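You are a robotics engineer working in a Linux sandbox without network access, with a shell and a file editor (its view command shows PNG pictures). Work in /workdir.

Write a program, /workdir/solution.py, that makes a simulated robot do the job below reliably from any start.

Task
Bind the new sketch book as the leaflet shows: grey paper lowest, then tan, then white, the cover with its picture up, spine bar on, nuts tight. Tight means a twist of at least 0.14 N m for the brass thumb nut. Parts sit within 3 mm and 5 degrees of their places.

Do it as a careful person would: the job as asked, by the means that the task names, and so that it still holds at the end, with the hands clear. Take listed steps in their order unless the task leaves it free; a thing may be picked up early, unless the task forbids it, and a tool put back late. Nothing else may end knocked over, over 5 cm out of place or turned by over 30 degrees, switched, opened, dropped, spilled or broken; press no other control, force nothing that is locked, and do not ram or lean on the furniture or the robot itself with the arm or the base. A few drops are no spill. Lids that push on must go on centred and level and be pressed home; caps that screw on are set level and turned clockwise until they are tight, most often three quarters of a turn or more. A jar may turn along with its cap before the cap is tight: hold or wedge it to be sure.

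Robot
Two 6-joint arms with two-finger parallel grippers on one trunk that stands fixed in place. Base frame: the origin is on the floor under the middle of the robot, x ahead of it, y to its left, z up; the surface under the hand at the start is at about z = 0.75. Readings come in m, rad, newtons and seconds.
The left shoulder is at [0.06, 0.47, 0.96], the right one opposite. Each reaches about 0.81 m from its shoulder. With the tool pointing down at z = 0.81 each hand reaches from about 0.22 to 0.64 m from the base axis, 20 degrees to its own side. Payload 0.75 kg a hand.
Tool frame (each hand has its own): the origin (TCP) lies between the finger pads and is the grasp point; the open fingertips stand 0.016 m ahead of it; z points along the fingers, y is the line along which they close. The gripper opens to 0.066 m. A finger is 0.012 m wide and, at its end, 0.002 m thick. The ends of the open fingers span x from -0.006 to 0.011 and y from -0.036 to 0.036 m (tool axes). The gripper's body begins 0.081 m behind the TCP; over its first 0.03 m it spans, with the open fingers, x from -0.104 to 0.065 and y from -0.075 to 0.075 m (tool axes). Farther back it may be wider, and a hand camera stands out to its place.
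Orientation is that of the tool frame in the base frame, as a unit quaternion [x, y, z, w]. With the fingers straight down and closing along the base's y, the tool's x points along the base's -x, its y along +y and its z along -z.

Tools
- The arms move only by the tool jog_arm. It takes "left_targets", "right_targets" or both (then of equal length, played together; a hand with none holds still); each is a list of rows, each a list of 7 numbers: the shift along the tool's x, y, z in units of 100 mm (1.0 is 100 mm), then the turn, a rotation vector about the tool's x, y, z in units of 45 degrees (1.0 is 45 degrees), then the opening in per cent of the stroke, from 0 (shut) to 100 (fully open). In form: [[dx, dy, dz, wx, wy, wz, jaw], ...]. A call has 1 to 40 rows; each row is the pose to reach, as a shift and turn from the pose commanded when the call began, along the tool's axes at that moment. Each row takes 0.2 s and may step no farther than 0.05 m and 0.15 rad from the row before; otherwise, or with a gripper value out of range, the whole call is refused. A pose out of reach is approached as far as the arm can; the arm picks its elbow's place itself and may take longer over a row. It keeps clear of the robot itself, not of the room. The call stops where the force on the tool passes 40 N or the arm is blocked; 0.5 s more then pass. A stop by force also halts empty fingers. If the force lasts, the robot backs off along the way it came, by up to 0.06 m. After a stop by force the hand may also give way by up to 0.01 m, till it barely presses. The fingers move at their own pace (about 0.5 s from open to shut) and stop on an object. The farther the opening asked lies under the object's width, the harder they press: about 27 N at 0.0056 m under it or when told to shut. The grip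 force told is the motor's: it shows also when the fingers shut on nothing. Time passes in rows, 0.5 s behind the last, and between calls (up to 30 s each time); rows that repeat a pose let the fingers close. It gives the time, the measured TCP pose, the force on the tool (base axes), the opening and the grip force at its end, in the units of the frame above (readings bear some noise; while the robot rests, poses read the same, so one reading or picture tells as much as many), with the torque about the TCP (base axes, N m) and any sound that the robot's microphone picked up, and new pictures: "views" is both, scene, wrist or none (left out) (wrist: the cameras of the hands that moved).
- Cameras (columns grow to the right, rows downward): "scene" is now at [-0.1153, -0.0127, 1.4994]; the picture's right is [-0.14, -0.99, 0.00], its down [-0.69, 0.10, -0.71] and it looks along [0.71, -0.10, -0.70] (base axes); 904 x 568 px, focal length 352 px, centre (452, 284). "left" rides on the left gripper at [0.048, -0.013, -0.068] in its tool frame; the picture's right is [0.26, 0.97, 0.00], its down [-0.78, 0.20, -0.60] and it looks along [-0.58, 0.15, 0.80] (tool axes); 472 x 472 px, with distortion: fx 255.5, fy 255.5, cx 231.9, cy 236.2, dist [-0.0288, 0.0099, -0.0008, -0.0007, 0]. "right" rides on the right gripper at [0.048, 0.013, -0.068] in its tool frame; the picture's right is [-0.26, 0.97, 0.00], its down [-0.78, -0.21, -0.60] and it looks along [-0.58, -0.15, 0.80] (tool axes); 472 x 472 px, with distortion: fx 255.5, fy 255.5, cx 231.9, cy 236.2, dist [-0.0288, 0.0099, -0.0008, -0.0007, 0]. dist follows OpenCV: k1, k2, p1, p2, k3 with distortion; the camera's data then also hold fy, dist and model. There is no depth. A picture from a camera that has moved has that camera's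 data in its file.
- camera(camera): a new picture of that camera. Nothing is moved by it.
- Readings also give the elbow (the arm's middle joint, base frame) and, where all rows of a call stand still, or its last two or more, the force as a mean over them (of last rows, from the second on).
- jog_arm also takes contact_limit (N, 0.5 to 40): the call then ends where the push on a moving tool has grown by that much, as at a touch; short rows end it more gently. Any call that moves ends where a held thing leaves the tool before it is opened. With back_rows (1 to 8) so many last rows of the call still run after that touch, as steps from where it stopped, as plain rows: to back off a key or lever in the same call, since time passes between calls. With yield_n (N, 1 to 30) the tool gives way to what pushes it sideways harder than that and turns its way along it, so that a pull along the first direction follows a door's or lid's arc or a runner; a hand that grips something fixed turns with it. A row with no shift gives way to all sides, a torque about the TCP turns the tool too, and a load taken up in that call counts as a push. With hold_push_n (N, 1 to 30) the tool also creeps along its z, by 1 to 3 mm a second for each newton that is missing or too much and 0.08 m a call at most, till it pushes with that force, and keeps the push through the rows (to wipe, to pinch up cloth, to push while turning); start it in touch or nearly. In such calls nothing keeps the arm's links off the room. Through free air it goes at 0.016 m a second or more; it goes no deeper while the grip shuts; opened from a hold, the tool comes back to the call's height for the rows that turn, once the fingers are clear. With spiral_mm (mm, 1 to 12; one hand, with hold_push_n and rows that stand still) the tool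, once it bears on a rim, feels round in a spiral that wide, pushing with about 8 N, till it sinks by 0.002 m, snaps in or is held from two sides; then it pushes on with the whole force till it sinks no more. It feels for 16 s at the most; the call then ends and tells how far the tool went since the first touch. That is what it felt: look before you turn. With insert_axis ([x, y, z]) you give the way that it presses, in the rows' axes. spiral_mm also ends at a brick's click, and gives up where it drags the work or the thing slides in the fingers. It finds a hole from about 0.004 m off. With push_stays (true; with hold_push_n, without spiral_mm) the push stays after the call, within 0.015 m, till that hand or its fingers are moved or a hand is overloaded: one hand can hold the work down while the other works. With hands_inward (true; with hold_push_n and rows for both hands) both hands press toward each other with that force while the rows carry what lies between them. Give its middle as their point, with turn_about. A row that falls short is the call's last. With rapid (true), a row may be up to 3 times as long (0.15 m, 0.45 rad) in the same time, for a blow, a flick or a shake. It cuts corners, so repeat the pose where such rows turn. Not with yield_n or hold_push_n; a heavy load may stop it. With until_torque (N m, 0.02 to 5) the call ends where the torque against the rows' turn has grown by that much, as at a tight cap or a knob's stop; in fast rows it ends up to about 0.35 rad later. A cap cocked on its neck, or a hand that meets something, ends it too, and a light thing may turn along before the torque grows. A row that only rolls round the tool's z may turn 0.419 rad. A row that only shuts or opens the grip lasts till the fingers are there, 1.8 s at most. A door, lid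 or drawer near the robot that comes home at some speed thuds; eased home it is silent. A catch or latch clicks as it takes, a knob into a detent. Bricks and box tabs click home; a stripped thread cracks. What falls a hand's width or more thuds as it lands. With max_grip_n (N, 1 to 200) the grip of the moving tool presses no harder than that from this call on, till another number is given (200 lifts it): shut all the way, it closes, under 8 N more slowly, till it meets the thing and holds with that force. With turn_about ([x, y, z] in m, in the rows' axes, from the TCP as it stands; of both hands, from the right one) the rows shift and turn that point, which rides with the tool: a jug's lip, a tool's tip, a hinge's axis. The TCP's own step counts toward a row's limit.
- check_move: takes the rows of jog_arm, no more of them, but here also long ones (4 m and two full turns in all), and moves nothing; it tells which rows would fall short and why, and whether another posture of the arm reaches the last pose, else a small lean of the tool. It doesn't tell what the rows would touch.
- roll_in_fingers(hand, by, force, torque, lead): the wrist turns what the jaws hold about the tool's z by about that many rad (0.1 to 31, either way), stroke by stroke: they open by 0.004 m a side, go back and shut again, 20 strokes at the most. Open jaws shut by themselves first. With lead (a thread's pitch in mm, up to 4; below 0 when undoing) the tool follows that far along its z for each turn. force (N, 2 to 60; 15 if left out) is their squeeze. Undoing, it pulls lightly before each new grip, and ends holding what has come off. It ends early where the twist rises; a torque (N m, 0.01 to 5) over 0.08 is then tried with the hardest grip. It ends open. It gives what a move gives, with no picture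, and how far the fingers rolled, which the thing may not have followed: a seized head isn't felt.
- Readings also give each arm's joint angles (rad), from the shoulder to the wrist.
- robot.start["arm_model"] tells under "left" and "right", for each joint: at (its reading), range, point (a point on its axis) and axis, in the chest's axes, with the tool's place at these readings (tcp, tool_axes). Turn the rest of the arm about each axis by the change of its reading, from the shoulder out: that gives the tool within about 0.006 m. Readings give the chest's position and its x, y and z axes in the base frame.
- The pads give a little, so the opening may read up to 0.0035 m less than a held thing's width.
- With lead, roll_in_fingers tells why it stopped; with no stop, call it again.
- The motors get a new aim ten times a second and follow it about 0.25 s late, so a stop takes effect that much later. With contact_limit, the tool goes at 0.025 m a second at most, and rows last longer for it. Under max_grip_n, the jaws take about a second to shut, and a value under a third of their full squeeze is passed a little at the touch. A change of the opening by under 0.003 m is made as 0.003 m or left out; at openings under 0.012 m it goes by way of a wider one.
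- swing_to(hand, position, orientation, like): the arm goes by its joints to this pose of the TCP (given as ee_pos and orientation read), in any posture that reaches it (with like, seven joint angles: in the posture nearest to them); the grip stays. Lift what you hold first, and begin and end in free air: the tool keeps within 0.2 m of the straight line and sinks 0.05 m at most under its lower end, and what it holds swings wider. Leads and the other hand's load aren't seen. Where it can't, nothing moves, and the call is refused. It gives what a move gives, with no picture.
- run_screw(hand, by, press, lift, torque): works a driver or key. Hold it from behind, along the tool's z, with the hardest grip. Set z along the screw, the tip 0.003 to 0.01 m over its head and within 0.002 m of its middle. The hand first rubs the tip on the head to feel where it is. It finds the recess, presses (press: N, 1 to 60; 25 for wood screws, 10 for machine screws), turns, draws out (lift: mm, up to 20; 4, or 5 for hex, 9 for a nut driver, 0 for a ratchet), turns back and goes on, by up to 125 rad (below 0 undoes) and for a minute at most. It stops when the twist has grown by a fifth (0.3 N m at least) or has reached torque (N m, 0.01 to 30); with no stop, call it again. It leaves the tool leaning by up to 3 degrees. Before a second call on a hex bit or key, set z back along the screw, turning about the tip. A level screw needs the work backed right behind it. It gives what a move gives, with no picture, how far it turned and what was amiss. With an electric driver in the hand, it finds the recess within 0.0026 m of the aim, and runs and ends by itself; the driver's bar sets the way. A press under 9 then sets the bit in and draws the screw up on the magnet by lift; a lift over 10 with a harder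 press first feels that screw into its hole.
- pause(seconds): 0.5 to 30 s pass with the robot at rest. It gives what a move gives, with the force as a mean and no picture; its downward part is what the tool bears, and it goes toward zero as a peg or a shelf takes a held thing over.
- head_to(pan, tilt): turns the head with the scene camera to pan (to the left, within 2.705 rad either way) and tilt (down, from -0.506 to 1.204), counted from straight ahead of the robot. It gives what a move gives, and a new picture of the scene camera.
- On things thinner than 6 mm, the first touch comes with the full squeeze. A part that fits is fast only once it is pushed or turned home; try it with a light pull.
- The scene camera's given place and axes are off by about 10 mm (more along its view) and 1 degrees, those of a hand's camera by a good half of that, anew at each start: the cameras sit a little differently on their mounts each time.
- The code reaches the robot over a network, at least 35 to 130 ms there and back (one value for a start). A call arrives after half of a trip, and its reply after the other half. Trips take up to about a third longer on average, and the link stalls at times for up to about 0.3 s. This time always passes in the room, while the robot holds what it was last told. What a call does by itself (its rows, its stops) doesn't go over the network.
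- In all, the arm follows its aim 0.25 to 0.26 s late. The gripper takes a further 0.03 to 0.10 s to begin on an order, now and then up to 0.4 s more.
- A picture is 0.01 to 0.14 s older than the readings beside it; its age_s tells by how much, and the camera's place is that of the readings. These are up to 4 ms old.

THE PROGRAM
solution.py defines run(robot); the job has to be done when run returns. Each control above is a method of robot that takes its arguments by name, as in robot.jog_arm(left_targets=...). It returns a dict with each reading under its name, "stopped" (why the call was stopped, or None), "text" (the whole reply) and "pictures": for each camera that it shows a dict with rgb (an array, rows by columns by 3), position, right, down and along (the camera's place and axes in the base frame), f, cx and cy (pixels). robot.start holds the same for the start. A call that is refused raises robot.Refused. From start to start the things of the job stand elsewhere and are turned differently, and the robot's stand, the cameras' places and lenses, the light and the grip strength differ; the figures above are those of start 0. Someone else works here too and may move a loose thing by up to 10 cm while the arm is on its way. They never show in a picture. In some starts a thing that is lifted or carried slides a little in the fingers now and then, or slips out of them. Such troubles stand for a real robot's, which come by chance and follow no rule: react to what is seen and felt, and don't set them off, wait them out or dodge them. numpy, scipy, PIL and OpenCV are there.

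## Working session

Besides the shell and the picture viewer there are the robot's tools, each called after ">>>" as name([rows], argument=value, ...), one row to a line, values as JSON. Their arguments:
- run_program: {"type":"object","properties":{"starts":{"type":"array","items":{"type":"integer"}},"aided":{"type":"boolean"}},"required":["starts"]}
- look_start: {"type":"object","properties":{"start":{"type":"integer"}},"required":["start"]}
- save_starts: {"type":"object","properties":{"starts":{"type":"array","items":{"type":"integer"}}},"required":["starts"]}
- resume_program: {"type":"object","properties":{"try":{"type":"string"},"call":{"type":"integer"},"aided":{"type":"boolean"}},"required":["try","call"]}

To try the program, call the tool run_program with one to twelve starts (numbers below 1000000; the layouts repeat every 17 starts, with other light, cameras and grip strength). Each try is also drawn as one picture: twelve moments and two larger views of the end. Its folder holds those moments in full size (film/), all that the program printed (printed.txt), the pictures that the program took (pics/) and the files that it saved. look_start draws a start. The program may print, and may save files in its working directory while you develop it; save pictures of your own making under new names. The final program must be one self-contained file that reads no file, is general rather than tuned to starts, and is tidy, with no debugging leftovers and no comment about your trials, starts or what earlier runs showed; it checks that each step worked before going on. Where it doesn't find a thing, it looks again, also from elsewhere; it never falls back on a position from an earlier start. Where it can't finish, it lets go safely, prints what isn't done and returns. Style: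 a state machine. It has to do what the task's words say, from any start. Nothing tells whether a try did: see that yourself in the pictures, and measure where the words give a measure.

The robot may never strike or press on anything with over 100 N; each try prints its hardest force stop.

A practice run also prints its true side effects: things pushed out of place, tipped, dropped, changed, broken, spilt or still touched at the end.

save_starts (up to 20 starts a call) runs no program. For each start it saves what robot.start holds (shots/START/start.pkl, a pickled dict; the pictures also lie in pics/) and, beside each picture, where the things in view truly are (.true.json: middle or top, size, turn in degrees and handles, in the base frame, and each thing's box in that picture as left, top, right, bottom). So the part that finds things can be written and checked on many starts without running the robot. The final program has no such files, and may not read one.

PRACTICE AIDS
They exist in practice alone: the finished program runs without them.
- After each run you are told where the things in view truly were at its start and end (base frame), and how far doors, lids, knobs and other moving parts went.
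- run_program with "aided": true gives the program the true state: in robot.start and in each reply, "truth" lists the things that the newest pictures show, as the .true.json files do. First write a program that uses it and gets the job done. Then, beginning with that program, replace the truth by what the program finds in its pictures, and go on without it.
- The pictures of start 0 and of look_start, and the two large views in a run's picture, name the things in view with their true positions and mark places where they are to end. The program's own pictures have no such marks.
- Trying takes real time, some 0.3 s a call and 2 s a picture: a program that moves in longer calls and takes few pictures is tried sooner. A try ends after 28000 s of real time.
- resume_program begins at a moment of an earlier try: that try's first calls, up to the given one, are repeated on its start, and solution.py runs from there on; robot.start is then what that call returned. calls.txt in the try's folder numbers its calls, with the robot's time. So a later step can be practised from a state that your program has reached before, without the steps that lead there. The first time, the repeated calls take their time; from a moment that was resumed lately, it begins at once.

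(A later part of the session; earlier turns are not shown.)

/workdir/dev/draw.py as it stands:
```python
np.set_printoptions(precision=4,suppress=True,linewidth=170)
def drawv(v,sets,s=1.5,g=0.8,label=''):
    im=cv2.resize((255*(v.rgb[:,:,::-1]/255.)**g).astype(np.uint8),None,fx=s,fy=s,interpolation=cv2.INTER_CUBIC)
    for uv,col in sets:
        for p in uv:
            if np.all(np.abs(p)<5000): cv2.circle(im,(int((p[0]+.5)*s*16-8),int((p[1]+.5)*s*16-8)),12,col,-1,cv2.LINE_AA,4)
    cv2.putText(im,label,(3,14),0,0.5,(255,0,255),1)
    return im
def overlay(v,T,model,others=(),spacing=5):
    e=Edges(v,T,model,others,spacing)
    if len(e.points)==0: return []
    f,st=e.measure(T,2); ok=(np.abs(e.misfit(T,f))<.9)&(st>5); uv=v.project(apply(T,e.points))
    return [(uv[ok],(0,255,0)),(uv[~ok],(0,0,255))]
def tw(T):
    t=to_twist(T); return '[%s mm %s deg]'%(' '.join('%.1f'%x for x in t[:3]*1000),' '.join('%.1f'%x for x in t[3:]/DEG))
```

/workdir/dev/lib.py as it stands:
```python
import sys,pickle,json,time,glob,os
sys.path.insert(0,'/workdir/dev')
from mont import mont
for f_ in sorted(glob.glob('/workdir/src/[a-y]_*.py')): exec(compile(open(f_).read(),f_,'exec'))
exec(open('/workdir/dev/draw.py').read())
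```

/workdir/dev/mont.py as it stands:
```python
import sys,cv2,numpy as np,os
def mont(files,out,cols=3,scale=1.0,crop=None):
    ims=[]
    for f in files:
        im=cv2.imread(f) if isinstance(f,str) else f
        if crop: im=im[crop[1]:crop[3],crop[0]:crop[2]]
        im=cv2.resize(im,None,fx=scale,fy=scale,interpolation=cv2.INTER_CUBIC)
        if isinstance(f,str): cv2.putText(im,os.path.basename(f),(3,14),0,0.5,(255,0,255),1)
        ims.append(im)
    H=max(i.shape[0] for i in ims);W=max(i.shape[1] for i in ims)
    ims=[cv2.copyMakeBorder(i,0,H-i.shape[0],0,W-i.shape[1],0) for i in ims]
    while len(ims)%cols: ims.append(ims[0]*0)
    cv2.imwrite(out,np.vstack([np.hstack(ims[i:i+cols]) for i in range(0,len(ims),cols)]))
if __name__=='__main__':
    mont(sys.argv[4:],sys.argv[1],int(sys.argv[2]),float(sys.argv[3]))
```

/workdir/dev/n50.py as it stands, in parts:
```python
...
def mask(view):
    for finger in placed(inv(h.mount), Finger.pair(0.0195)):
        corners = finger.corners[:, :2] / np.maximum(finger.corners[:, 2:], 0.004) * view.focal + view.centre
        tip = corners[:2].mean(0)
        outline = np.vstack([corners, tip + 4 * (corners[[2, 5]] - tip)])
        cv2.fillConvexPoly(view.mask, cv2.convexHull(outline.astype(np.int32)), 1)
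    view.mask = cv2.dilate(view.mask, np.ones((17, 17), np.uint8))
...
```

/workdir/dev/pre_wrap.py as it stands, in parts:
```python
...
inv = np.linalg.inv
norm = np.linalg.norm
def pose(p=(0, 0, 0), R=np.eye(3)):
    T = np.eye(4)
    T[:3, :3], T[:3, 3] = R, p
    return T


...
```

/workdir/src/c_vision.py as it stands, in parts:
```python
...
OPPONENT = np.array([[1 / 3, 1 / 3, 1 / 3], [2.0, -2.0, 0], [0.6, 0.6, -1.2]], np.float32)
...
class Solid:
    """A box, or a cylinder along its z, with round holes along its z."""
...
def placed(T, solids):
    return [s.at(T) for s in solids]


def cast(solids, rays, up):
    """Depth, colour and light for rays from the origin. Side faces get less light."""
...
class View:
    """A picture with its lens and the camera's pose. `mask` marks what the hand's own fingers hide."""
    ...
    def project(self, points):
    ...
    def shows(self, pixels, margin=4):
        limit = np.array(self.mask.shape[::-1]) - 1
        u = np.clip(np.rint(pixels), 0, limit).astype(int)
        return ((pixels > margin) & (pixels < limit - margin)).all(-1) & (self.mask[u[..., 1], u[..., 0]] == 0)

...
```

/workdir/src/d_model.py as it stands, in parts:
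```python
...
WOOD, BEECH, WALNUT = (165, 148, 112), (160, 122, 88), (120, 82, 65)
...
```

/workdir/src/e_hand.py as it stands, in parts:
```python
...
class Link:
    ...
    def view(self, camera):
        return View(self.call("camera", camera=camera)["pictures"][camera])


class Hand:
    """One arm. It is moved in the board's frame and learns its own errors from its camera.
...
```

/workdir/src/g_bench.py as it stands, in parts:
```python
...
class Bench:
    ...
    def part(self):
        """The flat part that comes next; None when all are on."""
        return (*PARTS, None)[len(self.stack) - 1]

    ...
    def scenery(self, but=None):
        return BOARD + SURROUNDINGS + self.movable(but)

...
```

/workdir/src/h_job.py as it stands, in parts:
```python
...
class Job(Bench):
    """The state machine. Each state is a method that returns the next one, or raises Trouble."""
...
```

>>> resume_program(try="069_start122", call=126, aided=true)

```text
start 122: the program ran to its end; ended at 199 s after 31 calls; force stops 0; side effects: none; picture: runs/073_start122/film.png
truly, at the start (base frame, m): back cover with posts middle [0.475, 0.055, 0.804], turned -90.0 degrees; grey paper block middle [0.465, -0.195, 0.86], turned 164.0 degrees; tan paper block middle [0.465, -0.285, 0.86], turned 144.0 degrees; white paper block middle [0.465, -0.15, 0.86], turned 151.0 degrees; front cover with daisies middle [0.465, -0.238, 0.863], turned 90.0 degrees; spine bar middle [0.465, 0.23, 0.776], turned -90.0 degrees; brass thumb nut middle [0.35, 0.334, 0.769], turned -21.0 degrees; brass thumb nut middle [0.342, 0.218, 0.769], turned -161.0 degrees; brass thumb nut middle [0.311, 0.311, 0.769], turned -99.0 degrees; binding drawing board middle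 [0.565, 0.02, 0.773], turned -90.0 degrees; leaflet middle [0.722, 0.02, 0.895], turned -90.0 degrees
truly, at the end (base frame, m): back cover with posts middle [0.475, 0.056, 0.804], turned -90.0 degrees; grey paper block middle [0.474, 0.057, 0.792], turned -90.0 degrees; tan paper block middle [0.476, 0.058, 0.797], turned -89.0 degrees; white paper block middle [0.473, 0.058, 0.802], turned -90.0 degrees; front cover with daisies middle [0.384, -0.067, 0.792], turned -72.0 degrees; spine bar middle [0.465, 0.23, 0.776], turned -90.0 degrees; brass thumb nut middle [0.35, 0.334, 0.769], turned -21.0 degrees; brass thumb nut middle [0.342, 0.218, 0.769], turned -161.0 degrees; brass thumb nut middle [0.311, 0.311, 0.769], turned -99.0 degrees; binding drawing board middle [0.565, 0.02, 0.773], turned -90.0 degrees; leaflet middle [0.722, 0.02, 0.895], turned -90.0 degrees
front cover [([0.384, -0.067, 0.792], -72.0, 24)]
```

>>> resume_program(try="069_start125", call=99, aided=true)

```text
start 125: the program ran to its end; ended at 176 s after 31 calls; force stops 0; side effects: none; picture: runs/074_start125/film.png
truly, at the start (base frame, m): back cover with posts middle [0.425, -0.095, 0.804], turned -90.0 degrees; grey paper block middle [0.415, -0.345, 0.86], turned 167.0 degrees; tan paper block middle [0.415, -0.435, 0.86], turned 143.0 degrees; white paper block middle [0.415, -0.3, 0.86], turned 152.0 degrees; front cover with daisies middle [0.415, -0.388, 0.863], turned 90.0 degrees; spine bar middle [0.415, 0.08, 0.776], turned -90.0 degrees; brass thumb nut middle [0.299, 0.025, 0.769], turned -146.0 degrees; brass thumb nut middle [0.373, 0.123, 0.769], turned 121.0 degrees; brass thumb nut middle [0.422, 0.293, 0.756], turned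 125.0 degrees; binding drawing board middle [0.515, -0.13, 0.773], turned -90.0 degrees; leaflet middle [0.672, -0.13, 0.895], turned -90.0 degrees
truly, at the end (base frame, m): back cover with posts middle [0.424, -0.094, 0.804], turned -90.0 degrees; grey paper block middle [0.423, -0.093, 0.792], turned -90.0 degrees; tan paper block middle [0.422, -0.092, 0.797], turned -91.0 degrees; white paper block middle [0.335, -0.277, 0.783], turned -116.0 degrees; front cover with daisies middle [0.415, -0.39, 0.862], turned -180.0 degrees; spine bar middle [0.415, 0.08, 0.776], turned -90.0 degrees; brass thumb nut middle [0.299, 0.025, 0.769], turned -146.0 degrees; brass thumb nut middle [0.373, 0.123, 0.769], turned 121.0 degrees; brass thumb nut middle [0.422, 0.293, 0.756], turned 125.0 degrees; binding drawing board middle [0.515, -0.13, 0.773], turned -90.0 degrees; leaflet middle [0.672, -0.13, 0.895], turned -90.0 degrees
white paper [([0.335, -0.277, 0.783], -116.0, 16)]
```

>>> resume_program(try="058_start82", call=138, aided=true)

```text
start 82: the program ran to its end; ended at 217 s after 31 calls; force stops 0; side effects: none; picture: runs/075_start82/film.png
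truly, at the start (base frame, m): back cover with posts middle [0.475, 0.055, 0.804], turned -90.0 degrees; grey paper block middle [0.465, -0.195, 0.86], turned 163.0 degrees; tan paper block middle [0.465, -0.285, 0.86], turned 136.0 degrees; white paper block middle [0.465, -0.15, 0.86], turned 146.0 degrees; front cover with daisies middle [0.465, -0.238, 0.863], turned 90.0 degrees; spine bar middle [0.465, 0.23, 0.776], turned -90.0 degrees; brass thumb nut middle [0.291, 0.304, 0.76], turned 79.0 degrees; brass thumb nut middle [0.576, 0.158, 0.769], turned 20.0 degrees; brass thumb nut middle [0.632, 0.303, 0.769], turned -171.0 degrees; daisy card set middle [0.59, -0.657, 0.759], turned -93.0 degrees; binding drawing board middle [0.565, 0.02, 0.773], turned -90.0 degrees
truly, at the end (base frame, m): back cover with posts middle [0.474, 0.056, 0.804], turned -90.0 degrees; grey paper block middle [0.474, 0.057, 0.792], turned -90.0 degrees; tan paper block middle [0.476, 0.058, 0.797], turned -90.0 degrees; white paper block middle [0.472, 0.058, 0.802], turned -91.0 degrees; front cover with daisies middle [0.416, -0.069, 0.804], turned -112.0 degrees; spine bar middle [0.465, 0.23, 0.776], turned -90.0 degrees; brass thumb nut middle [0.291, 0.304, 0.76], turned 79.0 degrees; brass thumb nut middle [0.576, 0.158, 0.769], turned 20.0 degrees; brass thumb nut middle [0.632, 0.303, 0.769], turned -171.0 degrees; binding drawing board middle [0.565, 0.02, 0.773], turned -90.0 degrees; leaflet middle [0.722, 0.02, 0.895], turned -90.0 degrees
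front cover [([0.416, -0.069, 0.804], -112.0, 3)]
```

>>> resume_program(try="045_start11", call=73, aided=true)

```text
start 11: the program ran to its end; ended at 152 s after 31 calls; force stops 0; side effects: none; picture: runs/076_start11/film.png
truly, at the start (base frame, m): back cover with posts middle [0.425, 0.055, 0.804], turned -90.0 degrees; grey paper block middle [0.415, -0.195, 0.86], turned 159.0 degrees; tan paper block middle [0.415, -0.285, 0.86], turned 137.0 degrees; white paper block middle [0.415, -0.15, 0.86], turned 145.0 degrees; front cover with daisies middle [0.415, -0.238, 0.863], turned 90.0 degrees; spine bar middle [0.415, 0.23, 0.776], turned -90.0 degrees; brass thumb nut middle [0.353, 0.359, 0.769], turned 59.0 degrees; brass thumb nut middle [0.497, 0.192, 0.769], turned -27.0 degrees; brass thumb nut middle [0.456, 0.358, 0.769], turned -6.0 degrees; binding drawing board middle [0.515, 0.02, 0.773], turned -90.0 degrees; leaflet middle [0.672, 0.02, 0.895], turned -90.0 degrees
truly, at the end (base frame, m): back cover with posts middle [0.424, 0.055, 0.804], turned -90.0 degrees; grey paper block middle [0.424, 0.056, 0.792], turned -90.0 degrees; tan paper block middle [0.339, -0.038, 0.791], turned -101.0 degrees; white paper block middle [0.415, -0.15, 0.86], turned -90.0 degrees; front cover with daisies middle [0.415, -0.238, 0.863], turned 90.0 degrees; spine bar middle [0.415, 0.23, 0.776], turned -90.0 degrees; brass thumb nut middle [0.353, 0.359, 0.769], turned 59.0 degrees; brass thumb nut middle [0.497, 0.192, 0.769], turned -27.0 degrees; brass thumb nut middle [0.456, 0.358, 0.769], turned -6.0 degrees; binding drawing board middle [0.515, 0.02, 0.773], turned -90.0 degrees; leaflet middle [0.672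, 0.02, 0.895], turned -90.0 degrees
tan paper [([0.339, -0.038, 0.791], -101.0, 16)]
```

```bash
cd /workdir && cat > dev/p1.py <<'EOF'
exec(open('/workdir/dev/lib.py').read())
def say(*a): print('   ',*a)
CASES=['072_start117','073_start122','074_start125','075_start82','076_start11']+['071_start%d'%k for k in range(12)]
class FakeLink:
    now={'left_grip_width':0.066,'right_grip_width':0.066,'left_joint angles':[0.9,0.4,0,1.2,0,1.5,0.9],'right_joint angles':[0.3,0.2,0,1.4,0,1.5,0.3]}
def load(case):
    p=pickle.load(open('/workdir/runs/%s/fallen.pkl'%case,'rb')); s=p['state']
    job=Job.__new__(Job); job.link=FakeLink(); job.left,job.right=Hand(job.link,'left'),Hand(job.link,'right')
    job.book,job.rack,job.held=s['book'],s['rack'],s['held']; job.stack=[Solid(*t) for t in s['stack']]; job.__dict__.update(s['extra'])
    for h in(job.left,job.right): h.__dict__.update(s['hands'][h.side])
    vs=[]
    for d in p['views']:
        v=View.__new__(View); v.__dict__.update(d); v._blurred={}; vs.append(v)
    t={x['name'][:4]:x for x in p['truth']}
    tr=t.get(job.part.name[:4]); org=np.array(t['bind']['centre'])-[0.09,-0.035,0.011]
    return job,vs,tr and (np.array(tr['centre'])-org,tr['yaw']+90,tr['tilt'])
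EOF
cat > dev/p2.py <<'EOF'
exec(open('/workdir/dev/p1.py').read())
def blob(view,scenery,part,z=0.03):
    pixels=np.stack(np.meshgrid(*[np.arange(2,n,4.) for n in view.mask.shape[::-1]]),-1)
    rays=view.rays(pixels)
    behind=cast(placed(inv(view.pose),scenery),rays.reshape(-1,3),Z)[1].reshape(rays.shape)
    rays=rays@view.pose[:3,:3].T
    points=view.pose[:3,3]+rays*(z-view.pose[2,3])/np.minimum(rays[...,2:],-1e-3)
    rgb=cv2.remap(cv2.GaussianBlur(view.rgb.astype(np.float32),(0,0),1.5),pixels.astype(np.float32),None,cv2.INTER_LINEAR)+3
    shown=view.shows(pixels)
    rgb*=WOOD/np.median(rgb[shown&(behind==WOOD).all(2)],0)
    a,b=(norm(np.log(rgb/c)@OPPONENT.T,axis=2) for c in (part.colour,behind))
    return a,b,shown,points,rgb
if __name__=='__main__':
    ims=[]
    for case in CASES:
        job,vs,tr=load(case); v=vs[0]
        a,b,shown,points,rgb=blob(v,job.scenery(),job.part)
        im=np.clip(rgb[...,::-1],0,255).astype(np.uint8); m=np.dstack([np.clip(255-a*255,0,255)]*3).astype(np.uint8); m[(a<0.7*b)&shown&(a<0.6),0]=0; m[~shown]=0
        ims.append(cv2.resize(np.hstack([im,m])[:95],None,fx=2,fy=2,interpolation=cv2.INTER_NEAREST))
        q=inv(v.pose)@np.r_[tr[0],1]; u=(v.project(q[:3])/4).astype(int)
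        print(case,job.part.name,tr[0].round(3),tr[1:],rgb[u[1],u[0]].round(),a[u[1],u[0]].round(2),b[u[1],u[0]].round(2))
    mont(ims,'/workdir/v/a.png',3)
EOF
python dev/p2.py
```

```text
072_start117 grey paper [-0.083 -0.129  0.075] (-7.0, 40) [162. 152. 142.] 0.29 0.3
073_start122 front cover [-0.091 -0.122  0.03 ] (18.0, 24) [210. 218. 191.] 1.41 0.55
074_start125 white paper [-0.09  -0.182  0.021] (-26.0, 16) [216. 214. 199.] 0.11 0.55
075_start82 front cover [-0.059 -0.124  0.042] (-22.0, 3) [215. 221. 192.] 1.42 0.55
076_start11 tan paper [-0.086 -0.093  0.029] (-11.0, 16) [190. 168. 119.] 0.31 0.15
071_start0 tan paper [-0.047 -0.08   0.035] (211.0, 180) [176. 151. 108.] 0.22 0.67
071_start1 grey paper [-0.14  -0.195  0.065] (250.0, 100) [164. 162. 149.] 0.25 0.38
071_start2 white paper [-0.138 -0.084  0.003] (190.0, 180) [208. 205. 190.] 0.1 0.51
071_start3 front cover [-0.103 -0.112  0.028] (213.0, 158) [67. 68. 68.] 0.29 0.88
071_start4 front cover [-0.102 -0.139  0.026] (212.0, 160) [75. 77. 79.] 0.41 0.79
071_start5 tan paper [-0.05  -0.058  0.035] (173.0, 180) [195. 166. 115.] 0.25 0.72
071_start6 tan paper [ 0.097 -0.22   0.064] (45.0, 75) [91. 78. 56.] 0.59 1.12
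071_start7 grey paper [-0.07  -0.097  0.029] (201.0, 156) [169. 171. 164.] 0.26 0.47
071_start8 grey paper [-0.029 -0.082  0.031] (-17.0, 5) [132. 133. 124.] 0.16 0.94
071_start9 front cover [-0.058 -0.05   0.044] (178.0, 180) [48. 48. 47.] 0.19 1.41
071_start10 front cover [-0.044 -0.061  0.044] (178.0, 180) [54. 54. 54.] 0.14 1.27
071_start11 grey paper [-0.126 -0.126  0.018] (-13.0, 18) [149. 141. 125.] 0.3 0.24
```

View /workdir/v/a.png

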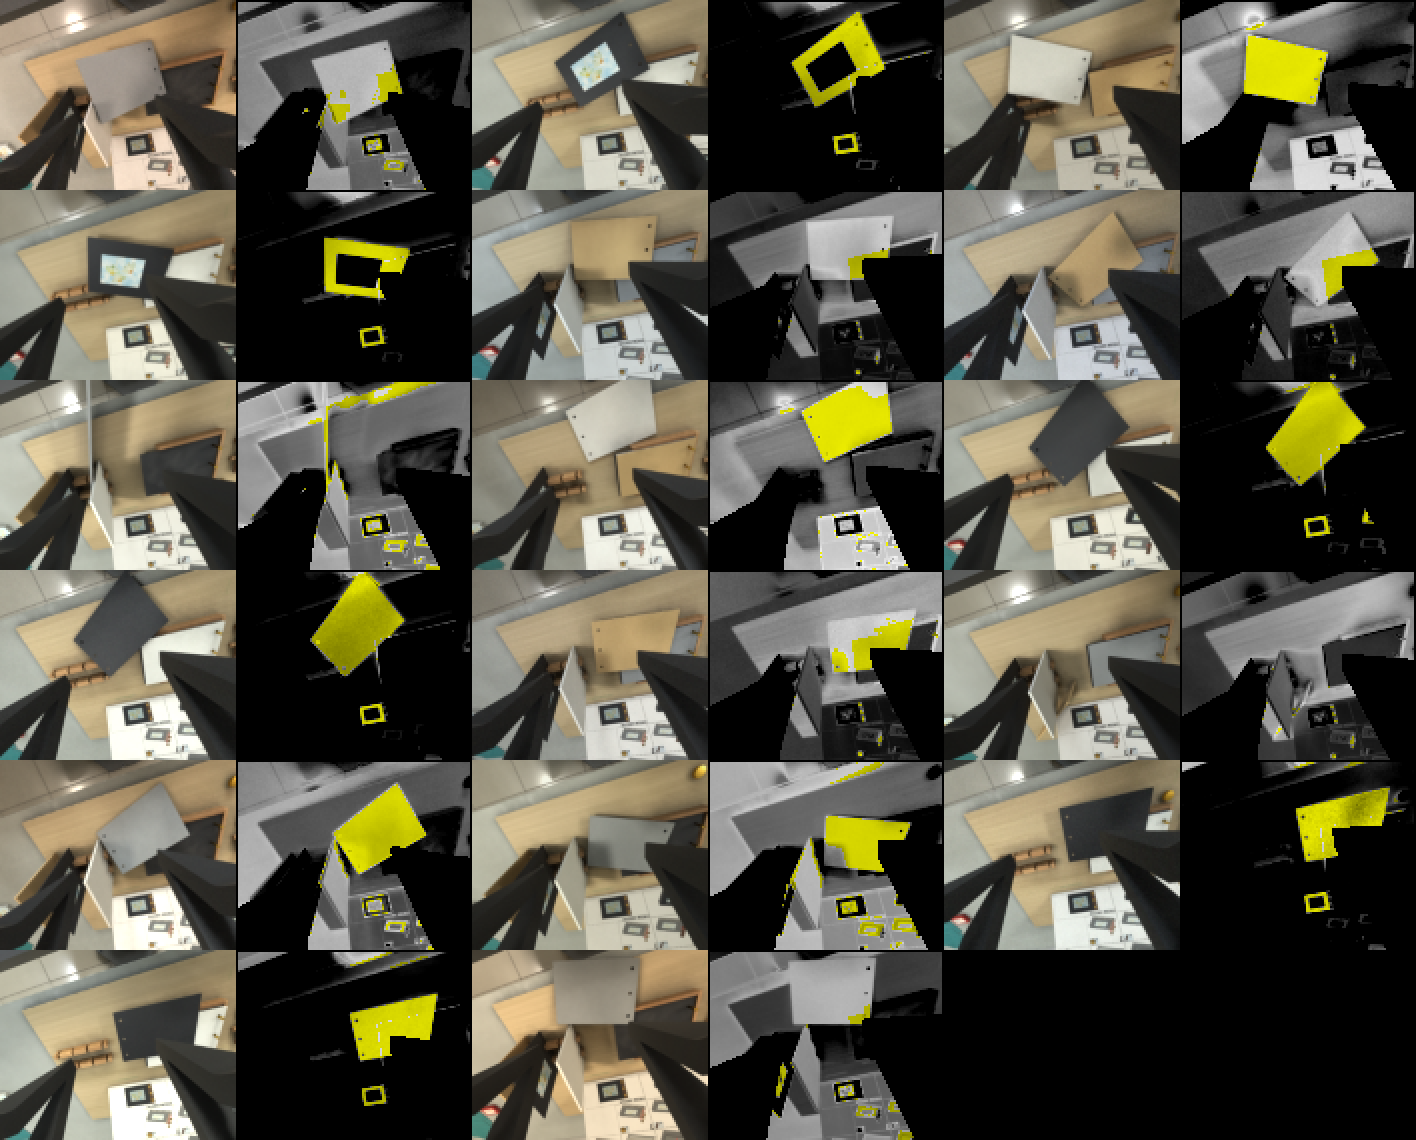

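```bash
cd /workdir && ls && ls src dev | head -120 && wc -l src/*.py
```

```text
dev
pics
runs
shots
solution.py
src
src_old1
src_old2
src_old3
src_old4
src_old5
src_old6
src_old7
src_old8
src_old9
start0
v
dev:
arm.py
base.py
board.py
build.py
clear.py
crop.py
draw.py
e1.py
e10.py
e11.py
e2.py
e20.py
e21.py
e22.py
e23.py
e3.py
e4.py
e5.py
e6.py
e7.py
e8.py
e9.py
ed.py
embed.py
final.py
final_v1.py
final_v2.py
final_v3.py
fing.pkl
fing.py
first.py
kin.py
lg.sh
lib.py
lint.py
mk.sh
mont.py
mv.py
n1.py
n10.py
n11.py
n12.py
n13.py
n14.py
n15.py
n16.py
n17.py
n18.py
n19.py
n2.py
n20.py
n21.py
n22.py
n23.py
n24.py
n3.py
n30.py
n31.py
n4.py
n40.py
n41.py
n5.py
n50.py
n6.py
n60.py
n61.py
n7.py
n8.py
n9.py
p1.py
p2.py
pk.py
pre_wrap.py
reg.py
res.sh
res1.pkl
res2.pkl
res3.pkl
rise.py
seats.py
seats2.py
show.py
st.py
strokes.py
sum.sh
t0.py
t1.py
t2.py
t3.py
t4.py
t5.py
t6.py
t7.py
t8.py
turns.py
vis0.py
w1.py
w2.py
w3.py
w4.py
x1.py
x10.py
x11.py
x12.py
x13.py
x14.py
x15.py
x16.py
x2.py
x3.py
x4.py
x5.py
x6.py
x7.py
x8.py
x9.py
yaw.py
z_debug.py

   99 src/a_geo.py
  291 src/c_vision.py
  128 src/d_model.py
  389 src/e_hand.py
  177 src/f_search.py
  126 src/g_bench.py
  826 src/h_job.py
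 2036 total
```

```bash
cd /workdir && cat src/a_geo.py src/c_vision.py
```

```text
"""Binds the sketch book.

The right hand takes the three papers and the cover from the rack and threads them onto the posts, while the left
hand's camera watches. The left hand then puts the spine bar on, and fetches and screws down the three thumb nuts.
All places are measured in the hands' pictures, from the board that the jig stands on.
"""
import functools
import itertools
import math
from collections import Counter
from dataclasses import dataclass, field

import cv2
import numpy as np
from scipy.spatial import ConvexHull
from scipy.spatial.transform import Rotation

# ---------------------------------------------------------------- geometry
# Poses are 4 x 4 matrices. A twist is [shift, rotation vector].

X, Y, Z = np.eye(3)
DEG = math.pi / 180
inv = np.linalg.inv
norm = np.linalg.norm


def pose(p=(0, 0, 0), R=np.eye(3)):
    T = np.eye(4)
    T[:3, :3], T[:3, 3] = R, p
    return T


def rot(v):
    return Rotation.from_rotvec(np.array(v, float)).as_matrix()


def rotvec(R):
    return Rotation.from_matrix(R[:3, :3]).as_rotvec()


def turned(axis, degrees):
    return pose(R=rot(np.asarray(axis) * degrees * DEG))


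def shifted(x=0.0, y=0.0, z=0.0):
    return pose((x, y, z))


def from_twist(v):
    return pose(v[:3], rot(v[3:]))


def to_twist(T):
    return np.r_[T[:3, 3], rotvec(T)]


def apply(T, points):
    return np.asarray(points) @ T[:3, :3].T + T[:3, 3]


def unit(v):
    return v / (norm(v, axis=-1, keepdims=True) + 1e-12)


def upright(R):
    """The rotation nearest to a matrix."""
    U, _, V = np.linalg.svd(R)
    return U @ V


def heading(T):
    """Degrees by which a pose is turned about the vertical."""
    return math.atan2(T[1, 0], T[0, 0]) / DEG


def lean(T):
    """Degrees between a pose's z and the vertical."""
    return math.acos(np.clip(T[2, 2], -1, 1)) / DEG


def level(T, z=None):
    """A pose without its lean."""
    return shifted(T[0, 3], T[1, 3], T[2, 3] if z is None else z) @ turned(Z, heading(T))


def spread(shift, degrees):
    """Standard deviations of a twist, as the columns of a matrix."""
    sigma = np.r_[np.ones(3) * shift, np.ones(3) * degrees * DEG]
    return np.diag(sigma)[:, sigma > 0]


def adjoint(T):
    """Carries a twist from the frame T into the frame that T is given in."""
    A = np.zeros((6, 6))
    A[:3, :3] = A[3:, 3:] = T[:3, :3]
    A[:3, 3:] = np.cross(T[:3, 3], T[:3, :3].T).T
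    return A


# ------------------------------------------------------------------ vision
# Things are found by fitting the edges of their models to a picture.

OPPONENT = np.array([[1 / 3, 1 / 3, 1 / 3], [2.0, -2.0, 0], [0.6, 0.6, -1.2]], np.float32)
SHADING = np.array([45, 8, 8])      # how much of a step in these three may be due to light alone


@dataclass
class Solid:
    """A box, or a cylinder along its z, with round holes along its z."""
    place: np.ndarray
    size: tuple
    colour: tuple
    round: bool = False
    holes: tuple = ()

    def at(self, T):
        return Solid(T @ self.place, self.size, self.colour, self.round, self.holes)

    def hit(self, rays):
        """Depth at which rays from the origin meet the solid, and the face's normal."""
        R, half = self.place[:3, :3], np.array(self.size) / 2
        eye, d = -self.place[:3, 3] @ R, rays @ R + 1e-12
        a, b = (-half - eye) / d, (half - eye) / d
        enter, leave = np.minimum(a, b), np.maximum(a, b)
        if self.round:
            dd, de = (d[:, :2] ** 2).sum(1), d[:, :2] @ eye[:2]
            square = de ** 2 - dd * (eye[:2] @ eye[:2] - half[0] ** 2)
            root = np.sqrt(np.abs(square)) * np.sign(square)
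            enter[:, :2], leave[:, :2] = ((-de - root) / dd)[:, None], ((-de + root) / dd)[:, None]
        depth = enter.max(1)
        depth[(depth > leave.min(1)) | (depth < 0)] = np.inf
        return depth, R.T[enter.argmax(1)]

    def distance(self, points):
        """How far points lie outside the solid's box."""
        beyond = np.abs(apply(inv(self.place), points)) - np.array(self.size) / 2
        return norm(np.maximum(beyond, 0), axis=1) + np.minimum(beyond.max(1), 0)

    def lowest(self):
        """The height of a cylinder's lowest point."""
        return self.place[2, 3] - (self.size[0] * norm(self.place[2, :2]) + self.size[2] * abs(self.place[2, 2])) / 2

    def outline(self, eye, step=0.0007):
        """Points along the edges that an eye may see, their directions, and which are rims of holes."""
        half = np.array(self.size) / 2
        eye = apply(inv(self.place), eye)
        lines, rings = [], [(x, y, math.copysign(half[2], eye[2]), r, True) for x, y, r in self.holes]
        if self.round:
            rings += [(0, 0, z, half[0], False) for z in (-half[2], half[2])]
            wide = math.acos(min(1, half[0] / (norm(eye[:2]) + 1e-9)))
            for a in math.atan2(eye[1], eye[0]) + np.array([-wide, wide]):
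                lines.append((half * [math.cos(a), math.sin(a), 0], 2))
        else:
            for k in range(3):
                for signs in ((1, 1), (1, -1), (-1, 1), (-1, -1)):
                    middle = half * np.insert(signs, k, 0)
                    if ((eye - middle) * middle > 0).any():
                        lines.append((middle, k))
        points, ways, rims = [], [], []
        for middle, k in lines:
            s = np.arange(step - half[k], half[k], step)
            points.append(middle + s[:, None] * np.eye(3)[k])
            ways.append(np.tile(np.eye(3)[k] * step, (len(s), 1)))
            rims.append(np.zeros(len(s), bool))
        for x, y, z, r, rim in rings:
            a = np.arange(0, 2 * math.pi, step / r)
            points.append(np.c_[x + r * np.cos(a), y + r * np.sin(a), 0 * a + z])
            ways.append(np.c_[-np.sin(a), np.cos(a), 0 * a] * step)
            rims.append(np.full(len(a), rim))
        if not points:
            return np.zeros((0, 3)), np.zeros((0, 3)), np.zeros(0, bool)
        return apply(self.place, np.vstack(points)), np.vstack(ways) @ self.place[:3, :3].T, np.concatenate(rims)


def block(x, y, z, colour):
    """An upright box between pairs of limits."""
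    limits = np.array([x, y, z], float)
    return Solid(pose(limits.mean(1)), tuple(np.abs(limits[:, 1] - limits[:, 0])), colour)


def placed(T, solids):
    return [s.at(T) for s in solids]


def cast(solids, rays, up):
    """Depth, colour and light for rays from the origin. Side faces get less light."""
    depth, light = np.full(len(rays), np.inf), np.ones(len(rays))
    colour = np.full((len(rays), 3), np.nan)
    for solid in solids:
        d, normal = solid.hit(rays)
        near = d < depth
        depth[near], colour[near], light[near] = d[near], solid.colour, 0.8 + 0.2 * np.abs(normal[near] @ up)
    return depth, colour, light


def ground(solids, places):
    """The height of the highest solid at each place (x, y); -inf where there is none."""
    places = np.reshape(places, (-1, 2))
    rays = np.c_[places / 1000, np.full(len(places), -1.0)]
    return 1000 - cast(placed(shifted(z=-1000), solids), rays, Z)[0]


class View:
    """A picture with its lens and the camera's pose. `mask` marks what the hand's own fingers hide."""

    def __init__(self, picture):
        self.rgb = np.asarray(picture["rgb"])
        self.focal = np.array([picture["f"], picture.get("fy", picture["f"])])
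        self.centre = np.array([picture["cx"], picture["cy"]], float)
        self.dist = np.array(picture.get("dist", np.zeros(5)), float)
        self.pose = pose(picture["position"], upright(np.c_[picture["right"], picture["down"], picture["along"]]))
        self.mask = np.zeros(self.rgb.shape[:2], np.uint8)
        self._blurred = {}

    def project(self, points):
        z = np.maximum(points[..., 2], 1e-4)
        x, y = points[..., 0] / z, points[..., 1] / z
        k1, k2, p1, p2, k3 = self.dist
        r = np.minimum(x * x + y * y, 3)
        g = 1 + r * (k1 + r * (k2 + r * k3))
        return np.stack([x * g + 2 * p1 * x * y + p2 * (r + 2 * x * x),
                         y * g + p1 * (r + 2 * y * y) + 2 * p2 * x * y], -1) * self.focal + self.centre

    def rays(self, pixels):
        pixels = np.asarray(pixels, float)
        rays = np.concatenate([(pixels - self.centre) / self.focal, np.ones(pixels.shape[:-1] + (1,))], -1)
        for _ in range(3):
            rays[..., :2] += (pixels - self.project(rays)) / self.focal
        return rays

    def shows(self, pixels, margin=4):
        limit = np.array(self.mask.shape[::-1]) - 1
        u = np.clip(np.rint(pixels), 0, limit).astype(int)
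        return ((pixels > margin) & (pixels < limit - margin)).all(-1) & (self.mask[u[..., 1], u[..., 0]] == 0)

    def colours(self, pixels, blur=0.7):
        """Brightness and two colour differences at pixels."""
        if blur not in self._blurred:
            self._blurred[blur] = cv2.GaussianBlur(self.rgb.astype(np.float32) @ OPPONENT.T, (0, 0), blur)
        grid = pixels.reshape(len(pixels), -1, 2).astype(np.float32)
        values = cv2.remap(self._blurred[blur], grid, None, cv2.INTER_LINEAR, borderMode=cv2.BORDER_REPLICATE)
        return values.reshape(pixels.shape[:-1] + (3,))


class Edges:
    """The edges that a model at T (in the camera's frame) should show among other solids."""

    def __init__(self, view, T, model, others, spacing, reach=1.5):
        self.view = view
        parts = [solid.outline(inv(T)[:3, 3]) for solid in model]
        points, ways, rims = (np.concatenate(column) for column in zip(*parts))
        owner = np.concatenate([np.full(len(part[0]), k) for k, part in enumerate(parts)])
        seen = apply(T, points)
        pixels = view.project(seen)
        along = view.project(apply(T, points + ways)) - pixels
        inside = view.shows(pixels) & (seen[:, 2] > 0.01)
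        dense = np.where(rims | np.array([solid.round for solid in model])[owner], 2.5, 1.0)
        keep = np.flatnonzero(np.diff(np.floor(np.cumsum(norm(along, axis=1) * inside * dense) / spacing), prepend=0))
        seen, pixels, normals = seen[keep], pixels[keep], unit(along[keep]) @ [[0, 1], [-1, 0]]
        rays = np.vstack([seen / seen[:, 2:], view.rays(pixels + reach * normals), view.rays(pixels - reach * normals)])
        depth, colour, light = cast(placed(T, model) + list(others), rays, view.pose[2, :3])
        colour, light = colour.reshape(3, -1, 3), light.reshape(3, -1, 1)
        contrast = (colour[1] * light[1] - colour[2] * light[2]) @ OPPONENT.T
        contrast = np.nan_to_num(contrast - np.clip(contrast, -SHADING, SHADING)) * ~rims[keep, None]
        good = (depth[:len(keep)] > seen[:, 2] - 0.0005) & ((colour[1] != colour[2]).any(1) | rims[keep])
        self.points, self.normals, self.contrast = points[keep][good], normals[good], contrast[good]
        self.owner, self.rims = owner[keep][good], rims[keep][good]
        self.sure = norm(self.contrast, axis=1)
        self.weight = np.where(self.rims, 1.0, np.clip(self.sure / 40, 0.35, 1))

    def response(self, steps):
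        """How far steps in colour across the edges go the way that is expected, if one is."""
        shape = (-1,) + (1,) * (steps.ndim - 2)
        signed, any_way = (steps * unit(self.contrast).reshape(shape + (3,))).sum(-1), 0.7 * norm(steps, axis=-1)
        return np.where(self.sure.reshape(shape) > 12, np.maximum(signed, np.minimum(2 * signed, any_way)), any_way)

    def score(self, T, twists, reach):
        """How well the picture agrees with the model moved by each of many twists."""
        R = T[:3, :3] @ Rotation.from_rotvec(twists[:, 3:]).as_matrix()
        seen = np.einsum("hij,nj->nhi", R, self.points, optimize=True) + apply(T, twists[:, :3])
        pixels = self.view.project(seen.astype(np.float32))
        side = reach * self.normals[:, None]
        steps = self.view.colours(pixels + side, reach / 2) - self.view.colours(pixels - side, reach / 2)
        agreement = np.clip(self.response(steps) / (20 + 0.5 * self.sure[:, None]), -0.5, 1)
        return self.weight @ (agreement * self.view.shows(pixels, 0)) / self.weight.sum()

    def measure(self, T, reach):
        """Where the picture has each edge, within `reach` pixels across it, and how strongly."""
        pixels = self.view.project(apply(T, self.points))
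        offsets = np.arange(-reach - 1, reach + 1.01, 0.5)
        across = pixels[:, None] + offsets[:, None] * self.normals[:, None]
        along = (self.normals @ [[0, 1], [-1, 0]])[:, None] * np.where(self.rims, 0.3, 1.2)[:, None, None]
        profile = sum(self.view.colours(across + k * along) for k in (-1, 0, 1)) / 3
        slope = self.response(profile[:, 2:] - profile[:, :-2])
        a, b, c, offsets = slope[:, :-2], slope[:, 1:-1], slope[:, 2:], offsets[2:-2]
        merit = np.maximum(b, 0) * (b > a) * (b >= c) * np.exp(-0.5 * (offsets / reach) ** 2)
        best = np.arange(len(pixels)), merit.argmax(1)
        offset = offsets[best[1]] + 0.25 * (a - c)[best] / np.minimum((a - 2 * b + c)[best], -1e-6)
        return pixels + offset[:, None] * self.normals, b[best] * (merit[best] > 0)

    def misfit(self, T, found):
        return ((self.view.project(apply(T, self.points)) - found) * self.normals).sum(1)

    def slopes(self, T):
        """Change of each edge's place across itself for a twist in the model's frame."""
        seen = apply(T, self.points)
        base = self.view.project(seen)
        g = np.stack([((self.view.project(seen + 1e-6 * axis) - base) * self.normals).sum(1) / 1e-6
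                      for axis in T[:3, :3].T], 1)
        return np.c_[g, np.cross(self.points, g)]


@dataclass
class Fit:
    place: np.ndarray          # of the model, in the camera's frame
    share: float = 0.0         # of the expected edges that were found
    count: int = 0
    cost: float = 0.0          # squared distance from the guess, in standard deviations
    information: np.ndarray = field(default_factory=lambda: np.zeros((6, 6)))

    @property
    def merit(self):
        return self.share * min(1.0, self.count / 25) - 0.003 * self.cost


def refine(view, model, others, guess, sigma, z, reaches, spacing):
    """Draws the model's edges onto those of the picture. Its pose is guess @ twist(sigma @ z)."""
    fit = Fit(guess)
    for step, reach in enumerate(reaches):
        T = guess @ from_twist(sigma @ z)
        if step % 2 == 0:
            edges = Edges(view, T, model, others, spacing)
            if len(edges.points) < 8:
                return fit, z
        found, strength = edges.measure(T, reach)
        trust = np.clip((strength - 2) / 8, 0, 1)
        for _ in range(3):
            back = np.eye(6)
            back[:3, :3] = rot(sigma[3:] @ z).T
            misfit, slopes = edges.misfit(T, found), edges.slopes(T)
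            weight = trust / (1 + (misfit / (0.4 * reach)) ** 2) ** 2
            J = slopes @ back @ sigma
            z = z - np.linalg.solve(J.T @ (J * weight[:, None]) + np.eye(len(z)), J.T @ (weight * misfit) + z)
            T = guess @ from_twist(sigma @ z)
        good = trust * (np.abs(edges.misfit(T, found)) < 0.9)
        fit = Fit(T, np.average(good, weights=edges.weight), int(good.sum()), z @ z,
                  slopes.T @ (slopes * weight[:, None]))
    return fit, z


def distinct(z, count, apart):
    """The first few of ranked hypotheses that differ from each other."""
    chosen = []
    while len(z) and len(chosen) < count:
        chosen.append(z[0])
        z = z[norm((z - z[0]) @ apart.T, axis=1) > 1]
    return np.array(chosen)


def locate(view, model, others, guess, sigma, samples=1500, spacing=5):
    """Finds a model near a guess of its pose in the camera's frame; sigma spans the doubt about it."""
    rng = np.random.default_rng(0)
    best = np.zeros((1, sigma.shape[1]))
    starts = list(best)
    if samples:
        z = 1.2 * rng.normal(size=(samples, sigma.shape[1]))
        for reach, scatter in ((6, 0.3), (4, 0.15), (3, 0.08), (2, 0.0)):
            T = guess @ from_twist(sigma @ best[0] * (reach < 4))
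            edges = Edges(view, T, model, others, 3 * spacing, min(reach, 3))
            if len(edges.points) < 5:
                break
            score = edges.score(guess, z @ sigma.T, reach) - 0.003 * (z * z).sum(1)
            pixels = np.linalg.qr(edges.slopes(T) @ sigma / math.sqrt(len(edges.points)), mode="r")
            best = distinct(z[np.argsort(-score)], max(10, samples // 200) if scatter else 4, pixels / max(reach, 3))
            z = np.vstack([best, best[rng.integers(len(best), size=samples // 2)]
                           + scatter * rng.normal(size=(samples // 2, sigma.shape[1]))])
        starts += list(best[:4])
    refined = [refine(view, model, others, guess, sigma, z, (5, 4, 3, 2), 2 * spacing) for z in starts]
    z = max(refined, key=lambda pair: pair[0].merit)[1]
    return refine(view, model, others, guess, sigma, z, (3, 2, 2, 2), spacing)[0]


def find(view, model, scenery, guess, sigma, samples=600, spacing=5):
    """As locate, with all poses in the frame that the camera's pose is given in."""
    back = inv(view.pose)
    fit = locate(view, model, placed(back, scenery), back @ guess, sigma, samples, spacing)
    fit.place = view.pose @ fit.place
    return fit
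```

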